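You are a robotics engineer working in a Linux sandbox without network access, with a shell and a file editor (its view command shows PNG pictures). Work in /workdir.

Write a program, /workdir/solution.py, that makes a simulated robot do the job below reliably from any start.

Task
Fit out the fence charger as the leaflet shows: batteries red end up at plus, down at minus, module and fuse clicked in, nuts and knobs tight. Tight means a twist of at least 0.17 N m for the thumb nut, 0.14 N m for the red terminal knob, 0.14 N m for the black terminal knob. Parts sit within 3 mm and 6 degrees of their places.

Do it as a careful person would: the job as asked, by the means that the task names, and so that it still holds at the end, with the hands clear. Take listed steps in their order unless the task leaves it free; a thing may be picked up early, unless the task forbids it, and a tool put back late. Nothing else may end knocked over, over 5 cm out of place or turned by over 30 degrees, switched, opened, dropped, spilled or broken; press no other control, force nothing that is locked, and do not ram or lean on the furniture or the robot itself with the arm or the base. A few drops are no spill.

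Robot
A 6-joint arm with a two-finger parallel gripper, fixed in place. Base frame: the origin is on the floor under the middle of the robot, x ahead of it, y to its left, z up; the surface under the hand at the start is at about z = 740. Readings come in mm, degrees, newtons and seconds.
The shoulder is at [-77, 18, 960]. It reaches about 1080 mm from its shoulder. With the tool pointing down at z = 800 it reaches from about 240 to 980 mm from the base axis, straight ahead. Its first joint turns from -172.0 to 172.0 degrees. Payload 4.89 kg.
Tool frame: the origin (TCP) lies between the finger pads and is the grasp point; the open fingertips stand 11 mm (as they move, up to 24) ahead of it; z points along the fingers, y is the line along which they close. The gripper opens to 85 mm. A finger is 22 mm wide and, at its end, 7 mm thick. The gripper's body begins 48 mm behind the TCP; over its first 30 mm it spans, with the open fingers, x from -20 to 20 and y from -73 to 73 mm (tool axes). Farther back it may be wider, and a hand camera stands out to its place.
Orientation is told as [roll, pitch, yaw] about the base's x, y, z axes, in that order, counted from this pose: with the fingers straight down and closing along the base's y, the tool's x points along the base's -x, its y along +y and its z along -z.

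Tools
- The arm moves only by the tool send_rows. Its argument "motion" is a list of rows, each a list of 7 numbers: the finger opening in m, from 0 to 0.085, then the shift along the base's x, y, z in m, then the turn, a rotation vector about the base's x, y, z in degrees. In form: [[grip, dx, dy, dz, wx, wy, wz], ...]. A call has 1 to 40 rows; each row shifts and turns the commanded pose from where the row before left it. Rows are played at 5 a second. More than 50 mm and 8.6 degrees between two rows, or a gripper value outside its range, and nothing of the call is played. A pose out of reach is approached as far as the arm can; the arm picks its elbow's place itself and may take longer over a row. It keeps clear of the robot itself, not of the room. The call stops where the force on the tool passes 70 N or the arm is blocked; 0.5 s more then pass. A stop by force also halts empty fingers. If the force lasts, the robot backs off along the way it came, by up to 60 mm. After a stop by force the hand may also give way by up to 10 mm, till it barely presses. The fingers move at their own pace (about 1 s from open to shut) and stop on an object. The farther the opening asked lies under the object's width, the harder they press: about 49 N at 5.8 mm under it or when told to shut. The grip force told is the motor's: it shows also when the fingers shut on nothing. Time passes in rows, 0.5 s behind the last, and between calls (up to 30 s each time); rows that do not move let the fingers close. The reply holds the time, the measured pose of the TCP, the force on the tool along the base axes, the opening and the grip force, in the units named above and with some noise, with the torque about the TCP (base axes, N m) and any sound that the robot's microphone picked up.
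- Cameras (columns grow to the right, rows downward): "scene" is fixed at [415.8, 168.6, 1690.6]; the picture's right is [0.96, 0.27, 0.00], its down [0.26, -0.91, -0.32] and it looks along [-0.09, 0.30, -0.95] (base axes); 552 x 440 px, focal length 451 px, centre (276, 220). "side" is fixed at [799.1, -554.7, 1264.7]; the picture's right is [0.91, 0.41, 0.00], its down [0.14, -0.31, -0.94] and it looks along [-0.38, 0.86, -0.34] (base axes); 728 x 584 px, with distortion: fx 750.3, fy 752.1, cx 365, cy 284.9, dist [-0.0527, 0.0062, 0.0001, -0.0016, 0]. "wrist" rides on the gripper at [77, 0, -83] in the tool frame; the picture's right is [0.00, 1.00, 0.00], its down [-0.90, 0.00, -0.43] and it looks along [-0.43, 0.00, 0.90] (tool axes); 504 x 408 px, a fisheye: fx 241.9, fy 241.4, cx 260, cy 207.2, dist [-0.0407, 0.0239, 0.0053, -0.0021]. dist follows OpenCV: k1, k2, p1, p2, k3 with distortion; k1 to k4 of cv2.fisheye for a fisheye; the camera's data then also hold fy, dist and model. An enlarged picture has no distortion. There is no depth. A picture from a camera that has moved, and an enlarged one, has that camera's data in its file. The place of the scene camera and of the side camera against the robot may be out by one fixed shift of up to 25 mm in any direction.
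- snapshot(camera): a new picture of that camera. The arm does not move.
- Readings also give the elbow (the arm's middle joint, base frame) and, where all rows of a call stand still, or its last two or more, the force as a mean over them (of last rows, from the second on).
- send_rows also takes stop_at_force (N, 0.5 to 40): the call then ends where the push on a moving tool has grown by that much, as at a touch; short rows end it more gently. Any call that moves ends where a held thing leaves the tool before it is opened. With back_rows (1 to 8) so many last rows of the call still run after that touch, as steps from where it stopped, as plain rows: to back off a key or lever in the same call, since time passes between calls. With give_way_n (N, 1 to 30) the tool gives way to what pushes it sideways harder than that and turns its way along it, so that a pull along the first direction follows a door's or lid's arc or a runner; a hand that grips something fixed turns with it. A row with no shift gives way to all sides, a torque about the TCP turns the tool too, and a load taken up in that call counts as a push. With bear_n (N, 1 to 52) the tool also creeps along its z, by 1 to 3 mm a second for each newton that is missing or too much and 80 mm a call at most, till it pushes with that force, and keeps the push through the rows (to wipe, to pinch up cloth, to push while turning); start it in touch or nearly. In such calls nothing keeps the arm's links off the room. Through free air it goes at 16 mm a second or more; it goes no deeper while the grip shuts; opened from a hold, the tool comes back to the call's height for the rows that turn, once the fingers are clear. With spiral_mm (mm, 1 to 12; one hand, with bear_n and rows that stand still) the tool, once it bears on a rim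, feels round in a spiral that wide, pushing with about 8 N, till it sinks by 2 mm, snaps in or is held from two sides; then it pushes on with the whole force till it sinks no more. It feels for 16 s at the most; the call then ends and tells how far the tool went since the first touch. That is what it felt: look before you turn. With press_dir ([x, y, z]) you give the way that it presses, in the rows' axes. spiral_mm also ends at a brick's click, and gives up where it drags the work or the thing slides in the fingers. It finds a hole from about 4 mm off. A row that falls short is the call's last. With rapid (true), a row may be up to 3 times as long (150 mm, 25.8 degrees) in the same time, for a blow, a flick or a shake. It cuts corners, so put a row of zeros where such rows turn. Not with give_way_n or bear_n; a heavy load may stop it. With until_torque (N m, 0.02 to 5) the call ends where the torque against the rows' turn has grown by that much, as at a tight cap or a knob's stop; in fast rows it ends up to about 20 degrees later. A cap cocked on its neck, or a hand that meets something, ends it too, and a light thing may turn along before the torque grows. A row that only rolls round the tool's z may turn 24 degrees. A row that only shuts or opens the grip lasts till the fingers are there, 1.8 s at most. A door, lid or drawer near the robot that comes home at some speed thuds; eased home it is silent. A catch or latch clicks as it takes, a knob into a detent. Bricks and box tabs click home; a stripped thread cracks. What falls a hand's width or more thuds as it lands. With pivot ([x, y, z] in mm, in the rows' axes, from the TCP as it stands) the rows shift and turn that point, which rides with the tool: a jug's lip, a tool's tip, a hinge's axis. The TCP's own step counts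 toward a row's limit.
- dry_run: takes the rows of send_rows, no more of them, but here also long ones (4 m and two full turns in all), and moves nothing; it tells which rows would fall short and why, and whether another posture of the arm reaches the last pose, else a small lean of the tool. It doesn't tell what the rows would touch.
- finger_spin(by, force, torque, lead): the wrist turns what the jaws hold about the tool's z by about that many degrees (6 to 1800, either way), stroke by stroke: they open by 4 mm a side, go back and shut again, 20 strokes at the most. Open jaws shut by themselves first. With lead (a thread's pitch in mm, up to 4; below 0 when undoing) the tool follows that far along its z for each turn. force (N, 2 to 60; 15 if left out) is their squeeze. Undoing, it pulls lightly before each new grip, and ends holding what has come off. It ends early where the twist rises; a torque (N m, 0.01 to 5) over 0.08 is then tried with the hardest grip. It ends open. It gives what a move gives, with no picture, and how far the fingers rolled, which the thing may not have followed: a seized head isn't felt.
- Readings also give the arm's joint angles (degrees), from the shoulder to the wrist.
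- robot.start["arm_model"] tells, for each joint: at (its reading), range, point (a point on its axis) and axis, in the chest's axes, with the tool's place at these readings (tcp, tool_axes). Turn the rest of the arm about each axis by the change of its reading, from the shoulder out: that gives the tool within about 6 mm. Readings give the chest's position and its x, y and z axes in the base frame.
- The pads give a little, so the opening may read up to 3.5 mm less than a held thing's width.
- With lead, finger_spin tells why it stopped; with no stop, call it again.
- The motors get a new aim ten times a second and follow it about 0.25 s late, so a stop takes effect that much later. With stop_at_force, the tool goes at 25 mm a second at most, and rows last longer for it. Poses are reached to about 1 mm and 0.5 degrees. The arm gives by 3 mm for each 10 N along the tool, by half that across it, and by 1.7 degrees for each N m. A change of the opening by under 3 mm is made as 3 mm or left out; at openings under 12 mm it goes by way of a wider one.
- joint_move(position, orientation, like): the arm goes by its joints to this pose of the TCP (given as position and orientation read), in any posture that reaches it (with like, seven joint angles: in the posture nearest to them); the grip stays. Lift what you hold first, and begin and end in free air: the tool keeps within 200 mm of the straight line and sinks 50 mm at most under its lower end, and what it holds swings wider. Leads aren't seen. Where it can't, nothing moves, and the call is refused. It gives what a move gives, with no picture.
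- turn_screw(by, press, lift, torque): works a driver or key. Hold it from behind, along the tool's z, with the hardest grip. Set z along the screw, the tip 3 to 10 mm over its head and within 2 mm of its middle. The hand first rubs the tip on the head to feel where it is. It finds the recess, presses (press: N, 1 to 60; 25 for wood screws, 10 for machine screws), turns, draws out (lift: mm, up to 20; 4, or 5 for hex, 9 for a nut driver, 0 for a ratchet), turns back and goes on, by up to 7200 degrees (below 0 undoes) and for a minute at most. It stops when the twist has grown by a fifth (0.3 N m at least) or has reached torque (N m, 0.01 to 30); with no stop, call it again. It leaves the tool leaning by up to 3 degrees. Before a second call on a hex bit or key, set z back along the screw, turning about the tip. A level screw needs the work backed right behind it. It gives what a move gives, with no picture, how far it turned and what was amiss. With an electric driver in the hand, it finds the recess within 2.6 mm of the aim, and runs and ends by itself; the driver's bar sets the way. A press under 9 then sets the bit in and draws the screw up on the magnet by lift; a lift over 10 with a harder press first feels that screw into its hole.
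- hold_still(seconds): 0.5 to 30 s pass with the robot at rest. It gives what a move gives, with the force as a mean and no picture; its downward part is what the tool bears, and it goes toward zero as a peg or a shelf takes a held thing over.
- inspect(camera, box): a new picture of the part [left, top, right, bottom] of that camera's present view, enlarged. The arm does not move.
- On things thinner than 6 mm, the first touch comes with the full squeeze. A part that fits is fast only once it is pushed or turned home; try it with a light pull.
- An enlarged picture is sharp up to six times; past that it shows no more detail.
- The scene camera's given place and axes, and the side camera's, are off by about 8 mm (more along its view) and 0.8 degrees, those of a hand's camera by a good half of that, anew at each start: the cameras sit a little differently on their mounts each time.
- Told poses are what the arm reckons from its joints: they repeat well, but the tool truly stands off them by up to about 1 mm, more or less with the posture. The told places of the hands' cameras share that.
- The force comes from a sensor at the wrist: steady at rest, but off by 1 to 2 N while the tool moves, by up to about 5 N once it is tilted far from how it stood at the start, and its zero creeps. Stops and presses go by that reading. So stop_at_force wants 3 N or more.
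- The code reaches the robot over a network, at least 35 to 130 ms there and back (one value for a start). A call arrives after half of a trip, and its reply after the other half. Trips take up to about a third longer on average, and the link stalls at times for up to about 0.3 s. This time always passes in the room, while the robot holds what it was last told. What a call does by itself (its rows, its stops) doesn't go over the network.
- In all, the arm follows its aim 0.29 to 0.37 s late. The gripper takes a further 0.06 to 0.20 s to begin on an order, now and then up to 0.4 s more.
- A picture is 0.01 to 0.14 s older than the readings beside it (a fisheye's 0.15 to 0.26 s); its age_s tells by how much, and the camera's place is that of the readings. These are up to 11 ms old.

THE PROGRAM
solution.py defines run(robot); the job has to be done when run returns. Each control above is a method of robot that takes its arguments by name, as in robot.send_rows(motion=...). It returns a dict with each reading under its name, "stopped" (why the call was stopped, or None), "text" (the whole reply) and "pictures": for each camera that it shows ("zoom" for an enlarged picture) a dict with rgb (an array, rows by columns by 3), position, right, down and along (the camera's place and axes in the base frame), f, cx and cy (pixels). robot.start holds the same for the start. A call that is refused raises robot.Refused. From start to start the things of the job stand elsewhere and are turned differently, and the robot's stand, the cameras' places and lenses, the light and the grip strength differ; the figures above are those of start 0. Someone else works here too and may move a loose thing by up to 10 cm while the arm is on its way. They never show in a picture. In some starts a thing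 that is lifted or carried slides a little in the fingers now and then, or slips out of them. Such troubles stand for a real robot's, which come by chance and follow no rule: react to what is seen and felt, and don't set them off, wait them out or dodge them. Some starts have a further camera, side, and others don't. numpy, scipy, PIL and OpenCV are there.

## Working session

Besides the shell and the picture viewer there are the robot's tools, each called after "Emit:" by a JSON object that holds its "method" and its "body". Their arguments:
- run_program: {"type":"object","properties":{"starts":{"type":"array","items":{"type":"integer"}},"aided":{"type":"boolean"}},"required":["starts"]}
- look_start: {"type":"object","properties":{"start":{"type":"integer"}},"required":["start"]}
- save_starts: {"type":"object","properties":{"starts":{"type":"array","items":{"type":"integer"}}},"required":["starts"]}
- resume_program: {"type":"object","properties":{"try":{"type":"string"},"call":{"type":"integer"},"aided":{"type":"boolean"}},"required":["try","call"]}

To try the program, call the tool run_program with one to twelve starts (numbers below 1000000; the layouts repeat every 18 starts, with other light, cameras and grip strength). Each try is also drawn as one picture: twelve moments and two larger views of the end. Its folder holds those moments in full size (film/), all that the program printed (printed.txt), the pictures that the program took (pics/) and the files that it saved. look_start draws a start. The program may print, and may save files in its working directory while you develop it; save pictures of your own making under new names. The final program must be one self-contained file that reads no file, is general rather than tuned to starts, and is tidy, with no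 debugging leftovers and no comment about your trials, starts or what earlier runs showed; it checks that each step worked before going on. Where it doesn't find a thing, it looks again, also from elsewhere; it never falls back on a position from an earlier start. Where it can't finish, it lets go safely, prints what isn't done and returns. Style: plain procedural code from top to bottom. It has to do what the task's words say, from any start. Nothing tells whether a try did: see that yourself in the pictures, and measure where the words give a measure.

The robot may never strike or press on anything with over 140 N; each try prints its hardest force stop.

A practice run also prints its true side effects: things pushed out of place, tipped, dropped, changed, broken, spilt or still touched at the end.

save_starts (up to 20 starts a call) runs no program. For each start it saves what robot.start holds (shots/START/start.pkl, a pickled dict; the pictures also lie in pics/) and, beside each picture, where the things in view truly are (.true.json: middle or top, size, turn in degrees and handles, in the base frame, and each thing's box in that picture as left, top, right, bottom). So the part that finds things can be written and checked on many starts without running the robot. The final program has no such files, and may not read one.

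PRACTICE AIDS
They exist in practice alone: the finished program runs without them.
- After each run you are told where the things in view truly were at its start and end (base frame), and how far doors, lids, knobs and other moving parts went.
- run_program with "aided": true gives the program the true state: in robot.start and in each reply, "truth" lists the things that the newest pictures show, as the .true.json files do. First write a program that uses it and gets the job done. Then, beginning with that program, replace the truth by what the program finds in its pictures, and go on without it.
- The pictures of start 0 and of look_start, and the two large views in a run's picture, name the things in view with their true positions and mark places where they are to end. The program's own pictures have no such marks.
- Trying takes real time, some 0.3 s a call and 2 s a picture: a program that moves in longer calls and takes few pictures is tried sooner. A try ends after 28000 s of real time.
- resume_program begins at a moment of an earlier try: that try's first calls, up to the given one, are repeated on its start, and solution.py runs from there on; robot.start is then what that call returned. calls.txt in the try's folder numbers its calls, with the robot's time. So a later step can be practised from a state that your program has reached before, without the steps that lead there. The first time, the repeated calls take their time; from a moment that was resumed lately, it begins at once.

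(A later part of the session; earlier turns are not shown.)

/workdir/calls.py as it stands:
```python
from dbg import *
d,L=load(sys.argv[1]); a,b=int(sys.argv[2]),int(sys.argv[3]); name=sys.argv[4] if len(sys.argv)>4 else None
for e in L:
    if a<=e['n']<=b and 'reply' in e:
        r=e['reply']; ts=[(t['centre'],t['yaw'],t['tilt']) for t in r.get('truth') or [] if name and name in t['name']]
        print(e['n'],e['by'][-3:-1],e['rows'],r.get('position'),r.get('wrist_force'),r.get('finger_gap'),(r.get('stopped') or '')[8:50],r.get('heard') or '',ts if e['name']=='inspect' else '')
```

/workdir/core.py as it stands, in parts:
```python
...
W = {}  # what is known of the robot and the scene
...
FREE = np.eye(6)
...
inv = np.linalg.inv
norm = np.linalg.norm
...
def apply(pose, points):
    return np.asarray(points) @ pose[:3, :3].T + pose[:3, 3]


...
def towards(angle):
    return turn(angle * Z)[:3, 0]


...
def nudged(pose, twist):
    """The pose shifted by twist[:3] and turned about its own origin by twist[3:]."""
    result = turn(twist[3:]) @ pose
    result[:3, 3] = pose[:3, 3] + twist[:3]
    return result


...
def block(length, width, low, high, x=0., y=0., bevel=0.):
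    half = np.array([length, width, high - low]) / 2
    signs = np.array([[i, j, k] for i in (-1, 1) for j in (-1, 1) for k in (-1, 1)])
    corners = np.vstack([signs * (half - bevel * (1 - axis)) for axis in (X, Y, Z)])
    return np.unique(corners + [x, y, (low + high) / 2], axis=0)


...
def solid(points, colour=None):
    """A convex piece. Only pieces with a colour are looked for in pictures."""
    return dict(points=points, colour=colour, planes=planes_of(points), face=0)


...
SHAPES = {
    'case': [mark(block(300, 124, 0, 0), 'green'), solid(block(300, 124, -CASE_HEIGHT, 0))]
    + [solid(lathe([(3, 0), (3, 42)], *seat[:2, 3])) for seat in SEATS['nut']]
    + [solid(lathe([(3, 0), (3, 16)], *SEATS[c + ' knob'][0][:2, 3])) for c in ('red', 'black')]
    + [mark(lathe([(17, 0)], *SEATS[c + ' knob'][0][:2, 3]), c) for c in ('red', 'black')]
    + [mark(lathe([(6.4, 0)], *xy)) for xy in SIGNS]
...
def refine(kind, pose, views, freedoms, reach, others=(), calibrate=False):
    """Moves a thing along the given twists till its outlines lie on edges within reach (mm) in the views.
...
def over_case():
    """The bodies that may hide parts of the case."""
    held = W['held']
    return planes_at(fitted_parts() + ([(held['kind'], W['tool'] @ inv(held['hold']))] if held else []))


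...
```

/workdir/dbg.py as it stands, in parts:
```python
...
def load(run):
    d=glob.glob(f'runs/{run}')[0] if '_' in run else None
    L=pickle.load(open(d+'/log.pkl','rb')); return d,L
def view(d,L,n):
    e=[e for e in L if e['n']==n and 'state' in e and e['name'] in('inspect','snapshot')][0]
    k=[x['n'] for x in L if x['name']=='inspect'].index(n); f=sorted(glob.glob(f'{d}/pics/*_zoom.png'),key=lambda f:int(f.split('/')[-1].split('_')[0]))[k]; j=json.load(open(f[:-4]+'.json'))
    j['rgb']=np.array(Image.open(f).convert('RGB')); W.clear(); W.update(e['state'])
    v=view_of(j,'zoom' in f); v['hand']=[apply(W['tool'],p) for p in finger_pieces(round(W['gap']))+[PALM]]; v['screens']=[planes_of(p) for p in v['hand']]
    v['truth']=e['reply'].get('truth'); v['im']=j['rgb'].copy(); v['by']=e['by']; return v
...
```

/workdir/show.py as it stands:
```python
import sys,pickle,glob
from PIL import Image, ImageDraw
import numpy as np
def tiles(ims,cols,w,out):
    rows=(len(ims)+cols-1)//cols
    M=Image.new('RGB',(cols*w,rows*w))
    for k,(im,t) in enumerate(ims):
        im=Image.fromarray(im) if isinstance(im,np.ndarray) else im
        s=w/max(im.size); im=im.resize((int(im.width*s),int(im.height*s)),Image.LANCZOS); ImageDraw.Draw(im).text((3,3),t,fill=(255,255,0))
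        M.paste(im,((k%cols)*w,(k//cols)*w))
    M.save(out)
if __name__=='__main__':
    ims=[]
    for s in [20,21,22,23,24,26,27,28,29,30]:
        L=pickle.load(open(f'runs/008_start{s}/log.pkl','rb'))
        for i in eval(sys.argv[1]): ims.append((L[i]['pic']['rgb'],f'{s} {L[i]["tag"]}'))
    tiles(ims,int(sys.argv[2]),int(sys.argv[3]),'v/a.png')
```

View /workdir/v/a.png

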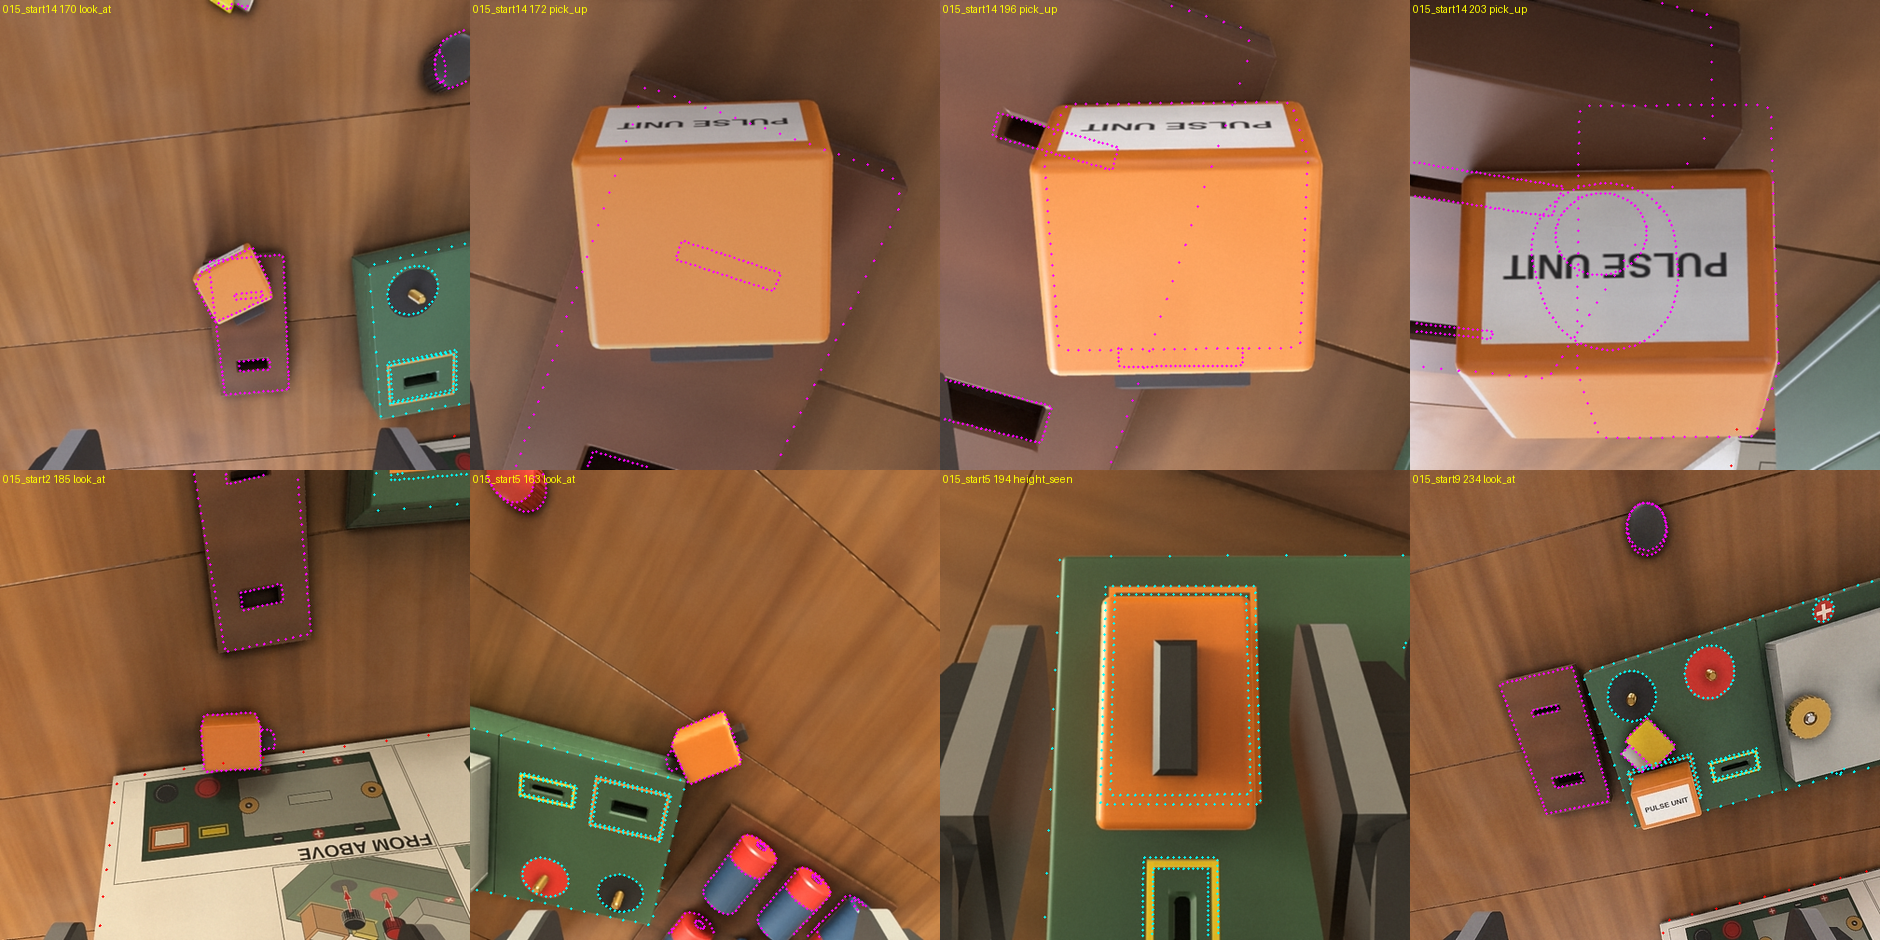

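```bash
cd /workdir; awk '$1>=370' runs/015_start7/log.txt | grep -vE "tighten|stroke|push|  case \[" | cut -c1-110 | head -50; python calls.py 015_start17 81 102 nut | grep "None None" | cut -c1-200; python - <<'EOF'
from dbg import *
d,L=load('015_start7'); print([(e['n'],e['by'][-2],[(t['centre'],t['tilt']) for t in e['reply'].get('truth') or [] if 'black t' in t['name']]) for e in L if e['name']=='inspect' and e['n']>385 and e['by'][-2] in('measure_hold','pick_up','height_seen')])
EOF
```

```text
372 659s black knob at [400. 430. 758.] 0.71 grip 25 41 0.0 lean 0 rest False
374 662s   close look [6.7 3.4 0.  0.  0.  0.4] 0.26
374 662s Trying again: the black knob is no longer where it was.
379 669s black knob at [401. 430. 758.] 0.67 grip 25 41 0.1 lean 0 rest False
381 671s   close look [-0.1  0.4  0.   0.   0.   1. ] 0.68
390 686s   gripped black knob gap 24.8 force [-0.1  0.   0.4] touched False
393 688s CHAOS drop black knob 1 5
394 692s Trying again: the black knob slipped out of the fingers.
401 701s Trying again: there is no room to grip the black knob.
405 709s black knob at [439. 422. 758.] 0.75 grip 25 41 0.0 lean 0 rest False
407 712s   close look [-0.1 -0.1  0.   0.   0.  -1.7] 0.72
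416 725s   gripped black knob gap 24.8 force [0.  0.1 0.3] touched False
421 731s   hold [-1.8 -0.6  3.1] [ 0.  -1.1 -0. ] 0.78 [1]
423 735s   try 0 in by 3.3 True force [-0.4  0.2  0.7] off [0.2 0.3] 
483 874s   seen black knob height 15.1 score 0.66
485 880s   seen black knob height 13.1 score 0.61
487 882s   seen black knob height 12.1 score 0.3
489 887s   seen black knob height 13.9 score 0.63
489 887s Trying again: the black knob stands 13 mm over its seat.
509 928s   seen black knob height -1.1 score 0.16
511 933s   seen black knob height -9.3 score 0.36
513 936s   seen black knob height -9.8 score 0.35
515 940s   seen black knob height -10.2 score 0.41
515 940s Trying again: the black knob is not on its seat.
521 949s black knob at [448. 342. 753.] 0.82 grip 25 41 0.6 lean 0 rest True
523 953s   close look [-0.6 -0.6  0.   0.   0.   0.3] 0.73
527 961s   gripped black knob gap 25.2 force [ 0.  -0.2  1. ] touched False
531 969s   hold [ 1.  -0.7  0.4] [-0.  -0.1 -0. ] 0.92 [0]
540 982s black knob at [305. 513. 753.] 0.68 grip 25 41 0.1 lean 45 rest True
542 986s   close look [-0.2 -0.1  0.   0.  -0.  -0.1] 0.67
551 999s   gripped black knob gap 25.2 force [-0.9 -0.1 -0.9] touched False
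555 1007s   hold [-1.6  0.1 -0.1] [ 0.  -0.1 -0. ] 0.76 [2]
563 1022s black knob at [221. 545. 758.] 0.67 grip 25 41 0.0 lean 0 rest False
565 1025s   close look [0.1 0.2 0.  0.  0.  0.6] 0.74
569 1033s   gripped black knob gap 25.2 force [ 0.2 -0.2  1.8] touched False
574 1039s   hold [ 0.  -1.   0.1] [ 0.  0. -0.] 0.83 [0]
578 1045s   try 0 in by 1.9 False force [-0.3 -0.2  0.1] off [0.4 0.5] 
580 1046s   hold [-0.2  0.1  0. ] [-0. -0. -0.] 0.79 [0]
584 1052s   try 1 in by 1.4 False force [-0.5  0.9  0.9] off [0.1 0. ] 
589 1058s   try 2 in by 2.5 False force [-1.2  0.8 -0.2] off [0.5 0.7] 
592 1063s   try 3 in by 1.7 False force [-1.1  1.   0.6] off [-0.3  0.8] 
594 1064s   hold [-0.4 -0.2  0. ] [-0.  0. -0.] 0.8 [0]
598 1070s   try 4 in by 2.1 False force [ 0.2 -1.   0.5] off [ 0.4 -0. ] 
603 1077s   try 5 in by 10.4 True force [-0.8  0.7 -0.3] off [0.2 0.1] 
643 1170s   screwed black knob 2142
645 1172s   seen black knob height -0.5 score 0.58
645 1172s fitted black knob
648 1177s Done: the fence charger is fitted out.
81 ['confirmed', 'look_at'] 0 None None None   [([424.0, 332.0, 747.0], -83.0, 0), ([508.0, 175.0, 747.0], -30.0, 180)]
83 ['fetch', 'pick_up'] 0 None None None   [([424.0, 332.0, 747.0], -83.0, 0), ([508.0, 175.0, 747.0], -30.0, 180)]
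91 ['put_in', 'line_up'] 0 None None None   [([619.0, 257.0, 883.0], -95.0, 0), ([508.0, 175.0, 747.0], -30.0, 180)]
93 ['refind_case', 'look_at'] 0 None None None   [([618.0, 122.0, 1055.0], -111.0, 0), ([508.0, 175.0, 747.0], -30.0, 180)]
95 ['put_in', 'line_up'] 0 None None None   [([620.0, 256.0, 882.0], -95.0, 0), ([508.0, 175.0, 747.0], -30.0, 180)]
96 ['line_up', 'measure_hold'] 0 None None None   [([620.0, 256.0, 882.0], -95.0, 0), ([508.0, 175.0, 747.0], -30.0, 180)]
102 ['feel_in', 'measure_hold'] 0 None None None   [([619.0, 257.0, 843.0], -94.0, 0), ([508.0, 175.0, 747.0], -30.0, 180)]
[(407, 'pick_up', [([439.0, 423.0, 751.0], 180)]), (421, 'measure_hold', [([452.0, 596.0, 860.0], 180)]), (483, 'height_seen', [([452.0, 597.0, 815.0], 180)]), (509, 'height_seen', [([447.0, 336.0, 752.0], 86)]), (523, 'pick_up', [([447.0, 336.0, 752.0], 86)]), (531, 'measure_hold', [([309.0, 519.0, 808.0], 86)]), (542, 'pick_up', [([308.0, 520.0, 752.0], 86)]), (555, 'measure_hold', [([221.0, 545.0, 805.0], 1)]), (565, 'pick_up', [([221.0, 546.0, 751.0], 0)]), (574, 'measure_hold', [([452.0, 595.0, 859.0], 0)]), (580, 'measure_hold', [([452.0, 597.0, 819.0], 0)]), (594, 'measure_hold', [([453.0, 596.0, 820.0], 0)]), (645, 'height_seen', [([452.0, 597.0, 799.0], 0)])]
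```

```bash
cd /workdir; grep -E "case" runs/015_start17/log.txt | cut -c1-100 | head -24; python dbg.py 470 015_start17:59,78,91,93,95 015_start7:405,407,421
```

```text
38 70s   case [ 0.65  1.05 -0.01  0.    0.    0.12] 0.83
60 106s   case [-1.28 -0.83 -0.04  0.    0.    0.15] 0.7
72 126s   case [-0.92  0.08  0.05  0.    0.    0.18] 0.73
79 136s   case [-0.07 -0.11  0.23  0.    0.    0.13] 0.72
91 156s   case [-0.    0.64 -0.14  0.    0.    0.01] 0.31
93 160s   case [-0.3   0.09 -0.2   0.    0.    0.07] 0.72
95 163s   case [0.11 0.61 0.05 0.   0.   0.02] 0.33
185 277s   case [-0.08 -0.08  0.09  0.    0.    0.09] 0.73
189 284s   case [ 0.08 -0.13  0.1   0.    0.    0.04] 0.73
206 311s   case [ 0.51 -0.07 -0.32  0.    0.   -0.13] 0.22
208 314s   case [-0.12  0.01 -0.06  0.    0.    0.04] 0.72
210 317s   case [ 0.49 -0.06 -0.18  0.    0.   -0.1 ] 0.26
306 442s   case [ 0.04  0.21 -0.06  0.    0.   -0.02] 0.73Traceback (most recent call last):
  File "/workdir/dbg.py", line 31, in <module>
    ims+=[overlay(d,L,int(n)) for n in ns.split(',')]
          ~~~~~~~^^^^^^^^^^^^
  File "/workdir/dbg.py", line 21, in overlay
    v=view(d,L,n); s=after(L,n); held=[(W['held']['kind'],W['tool']@inv(s['held']['hold'] if s['held'] else W['held']['hold']))] if W['held'] else []
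  File "/workdir/dbg.py", line 11, in view
    e=[e for e in L if e['n']==n and 'state' in e and e['name'] in('inspect','snapshot')][0]
      ~~~~~~~~~~~~~~~~~~~~~~~~~~~~~~~~~~~~~~~~~~~~~~~~~~~~~~~~~~~~~~~~~~~~~~~~~~~~~~~~~~~^^^
IndexError: list index out of range
```

View /workdir/v/a.png

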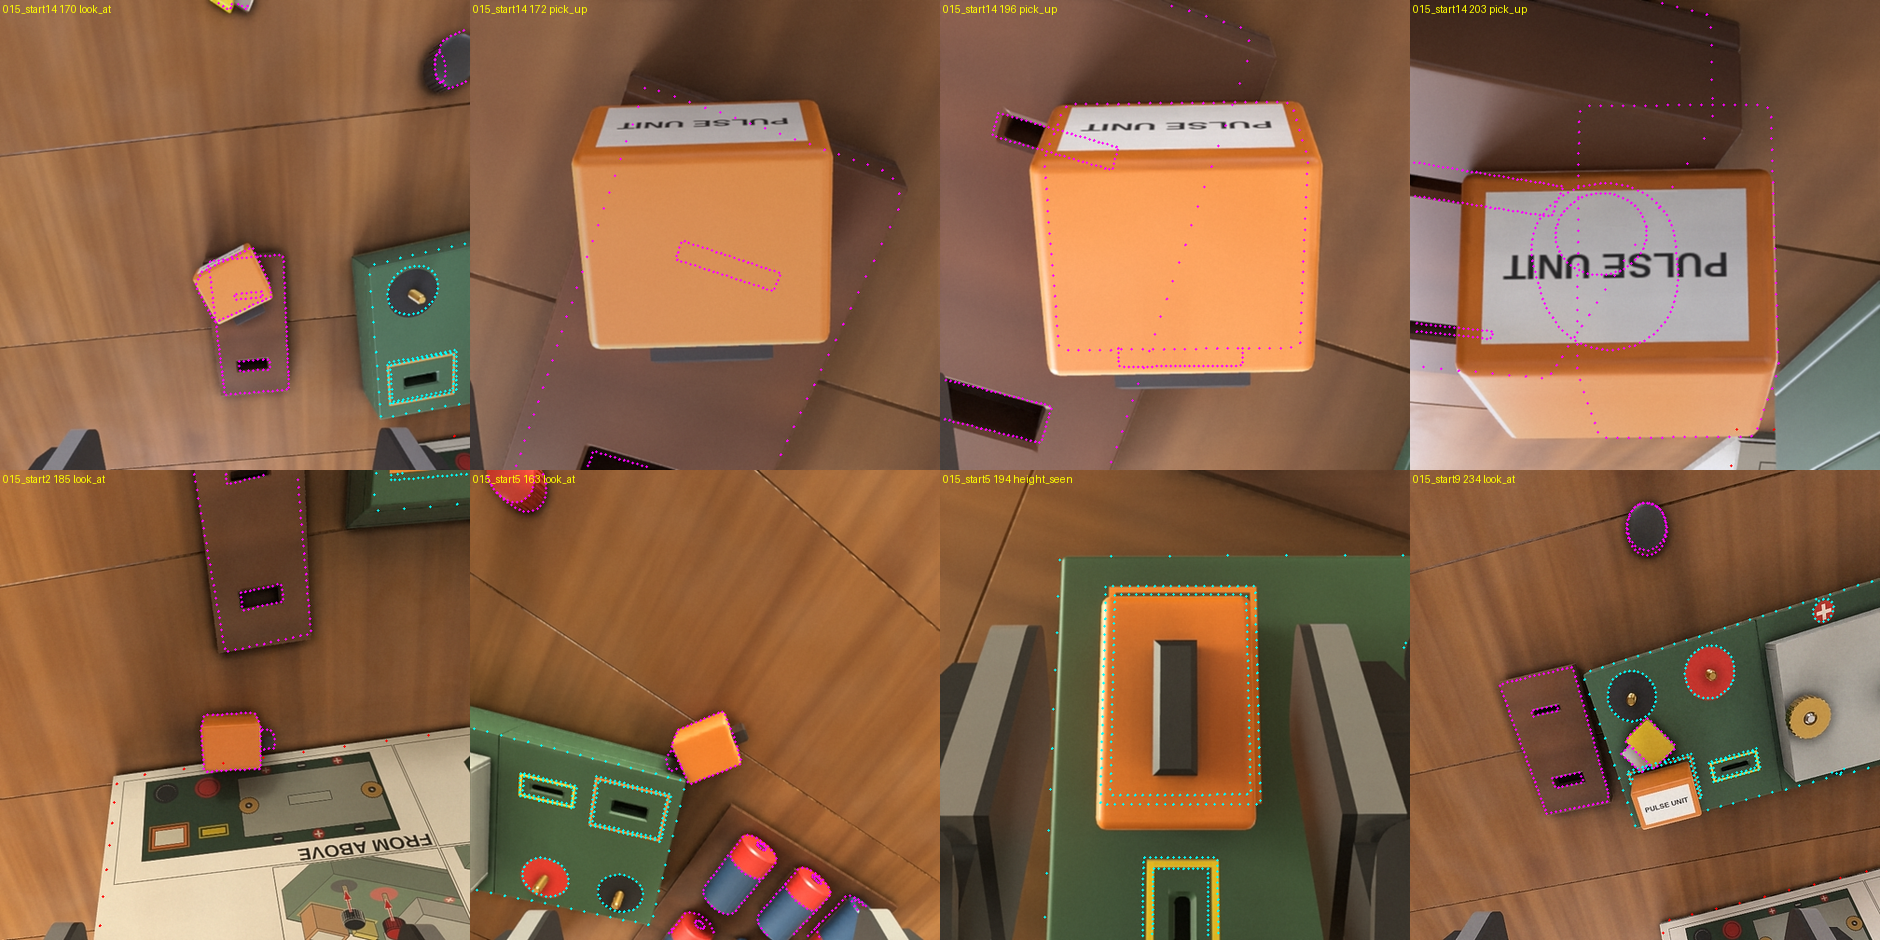

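```bash
cd /workdir; python dbg.py 400 015_start17:38,60,93,95 015_start7:405,407,421,374
```

```text
(no output)
```

View /workdir/v/a.png

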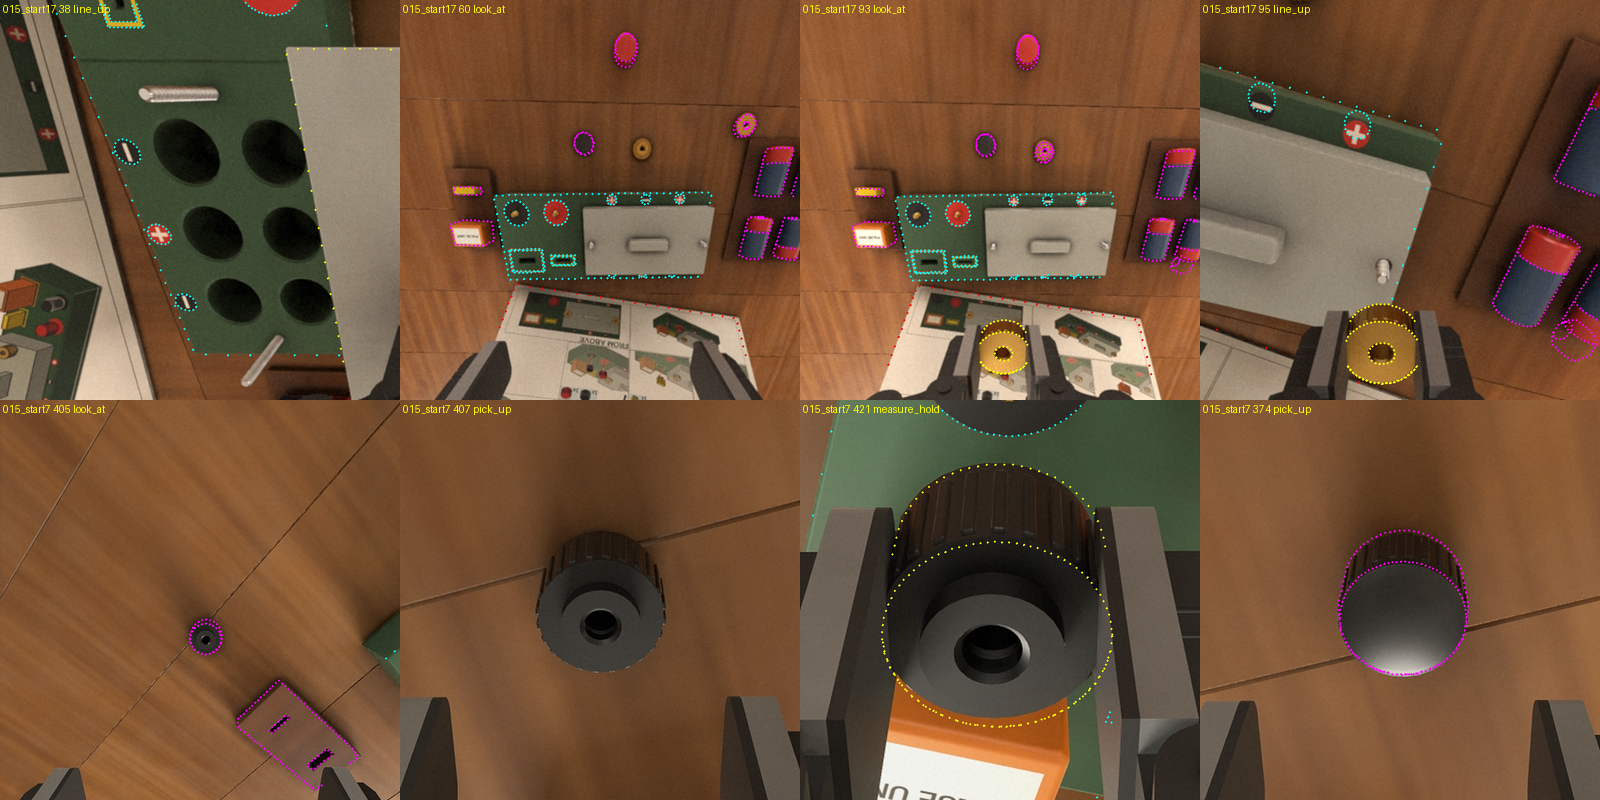

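```bash
cd /workdir; cat > t54.py <<'EOF'
from dbg import *
import core,os
if not os.path.exists('caseviews.pkl'):
    V=[]
    for f in sorted(glob.glob('runs/01[35]_start*/log.pkl')):
        d,L=load(f.split('/')[1]); cal=[e for e in L if e['name']=='fit'][0]['state']['case']; cnt={}
        for e in L:
            if e['name']=='inspect' and (e['by'][-2]=='line_up' or e['by'][-3] in('refind_case','run')):
                kind=e['state']['held']['kind'] if e['by'][-2]=='line_up' else 'over'; cnt[kind]=cnt.get(kind,0)+1
                if cnt[kind]>(3 if kind in('over','battery') else 2): continue
                v=view(d,L,e['n']); t=[t for t in v['truth'] or [] if 'case' in t['name']]
                if not t: continue
                v['rgb']=v['rgb'].astype(np.uint8); v.pop('im')
                V.append((d[5:],e['n'],kind,v,dict(W),cal,t[0]))
    pickle.dump(V,open('caseviews.pkl','wb'))
V=pickle.load(open('caseviews.pkl','rb'))
base=list(SHAPES['case'])
variants={'top':base,'sil':[solid(block(300,124,-48,0),'green')]+base[2:],'both':[base[0],solid(block(300,124,-48,0),'green')]+base[2:]}
if __name__=='__main__':
  for name,sh in variants.items():
   for reach,off in ((3,0),(7,4)):
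    SHAPES['case']=sh; out={}; rng=np.random.default_rng(0)
    for run,n,kind,v,st,cal,t in V:
        W.clear(); W.update(st); v=dict(v,rgb=v['rgb'].astype(np.float32))
        ref=cal.copy(); dxy=np.array(t['centre'][:2])-cal[:2,3]
        pose=nudged(cal,np.r_[off*towards(rng.uniform(0,360)),0,0,0]); fr=FREE[[0,1,2,5]]*[[.1],[.1],[.1],[.03]]
        pose,sup=refine('case',pose,[v],fr*(3 if off else 1),reach,over_case()); pose,sup=refine('case',pose,[v],fr,3,over_case())
        p=apply(inv(cal),W['tool'][:3,3]*[1,1,0]+cal[2,3]*Z) if kind!='over' else np.array([-136,0,0])
        out.setdefault(kind,[]).append((norm((apply(pose,p)-apply(cal,p))[:2]),sup))
    print(name,reach,' | '.join(f"{k[:5]} {np.percentile(np.array(x)[:,0],[50,90,100]).round(1)} {np.percentile(np.array(x)[:,1],[0,50]).round(2)}" for k,x in sorted(out.items())))
EOF
python t54.py
```

```text
top 3 batte [0.8 1.2 1.6] [0.59 0.77] | black [0.8 1.5 2.2] [0.86 0.9 ] | cover [1.1 1.6 1.7] [0.75 0.9 ] | fuse [0.9 1.4 2. ] [0.88 0.95] | modul [1.1 1.5 2.6] [0.87 0.97] | nut [0.6 2.  2.6] [0.34 0.93] | over [1.2 2.3 2.7] [0.69 0.75] | red k [0.5 1.5 1.6] [0.85 0.89]
top 7 batte [1.  6.1 6.8] [0.   0.71] | black [0.8 1.6 2.2] [0.85 0.91] | cover [1.1 1.7 1.9] [0.76 0.9 ] | fuse [0.9 1.4 2. ] [0.89 0.95] | modul [1.1 1.5 2.6] [0.88 0.97] | nut [0.8 3.6 6. ] [0.24 0.85] | over [3.  3.8 5.8] [0.54 0.75] | red k [0.5 1.5 1.7] [0.84 0.89]
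sil 3 batte [0.9 1.3 2.5] [0.53 0.76] | black [1.  1.4 2.1] [0.91 0.98] | cover [1.1 1.5 1.7] [0.73 0.9 ] | fuse [0.9 1.4 2. ] [0.88 0.96] | modul [1.1 1.5 2.6] [0.87 0.98] | nut [0.5 1.6 2.3] [0.76 0.97] | over [0.4 1.  2.6] [0.71 0.85] | red k [0.6 1.4 1.5] [0.89 0.94]
sil 7 batte [1.4 6.1 6.9] [0.   0.65] | black [1.  1.5 2.1] [0.92 0.98] | cover [1.1 1.6 1.8] [0.74 0.9 ] | fuse [0.9 1.4 2. ] [0.88 0.96] | modul [1.1 1.5 2.6] [0.88 0.98] | nut [0.6 2.2 3.9] [0.44 0.95] | over [0.4 1.1 2.8] [0.72 0.85] | red k [0.6 1.4 1.6] [0.88 0.93]
both 3 batte [0.9 1.2 2.1] [0.54 0.74] | black [1.  1.4 2.1] [0.87 0.92] | cover [0.9 1.7 2. ] [0.82 0.89] | fuse [0.9 1.3 1.9] [0.84 0.95] | modul [1.1 1.5 2.6] [0.85 0.96] | nut [0.6 1.6 2.4] [0.35 0.94] | over [0.8 1.8 2.9] [0.66 0.78] | red k [0.6 1.3 1.5] [0.84 0.87]
both 7 batte [1.2 6.1 6.8] [0.37 0.66] | black [1.  1.5 2.2] [0.87 0.93] | cover [1.3 2.  3.8] [0.57 0.89] | fuse [0.9 1.3 1.9] [0.84 0.95] | modul [1.1 1.5 2.6] [0.85 0.96] | nut [0.6 1.9 2.5] [0.35 0.92] | over [1.8 3.  4.7] [0.57 0.73] | red k [0.6 1.4 1.5] [0.84 0.87]
```

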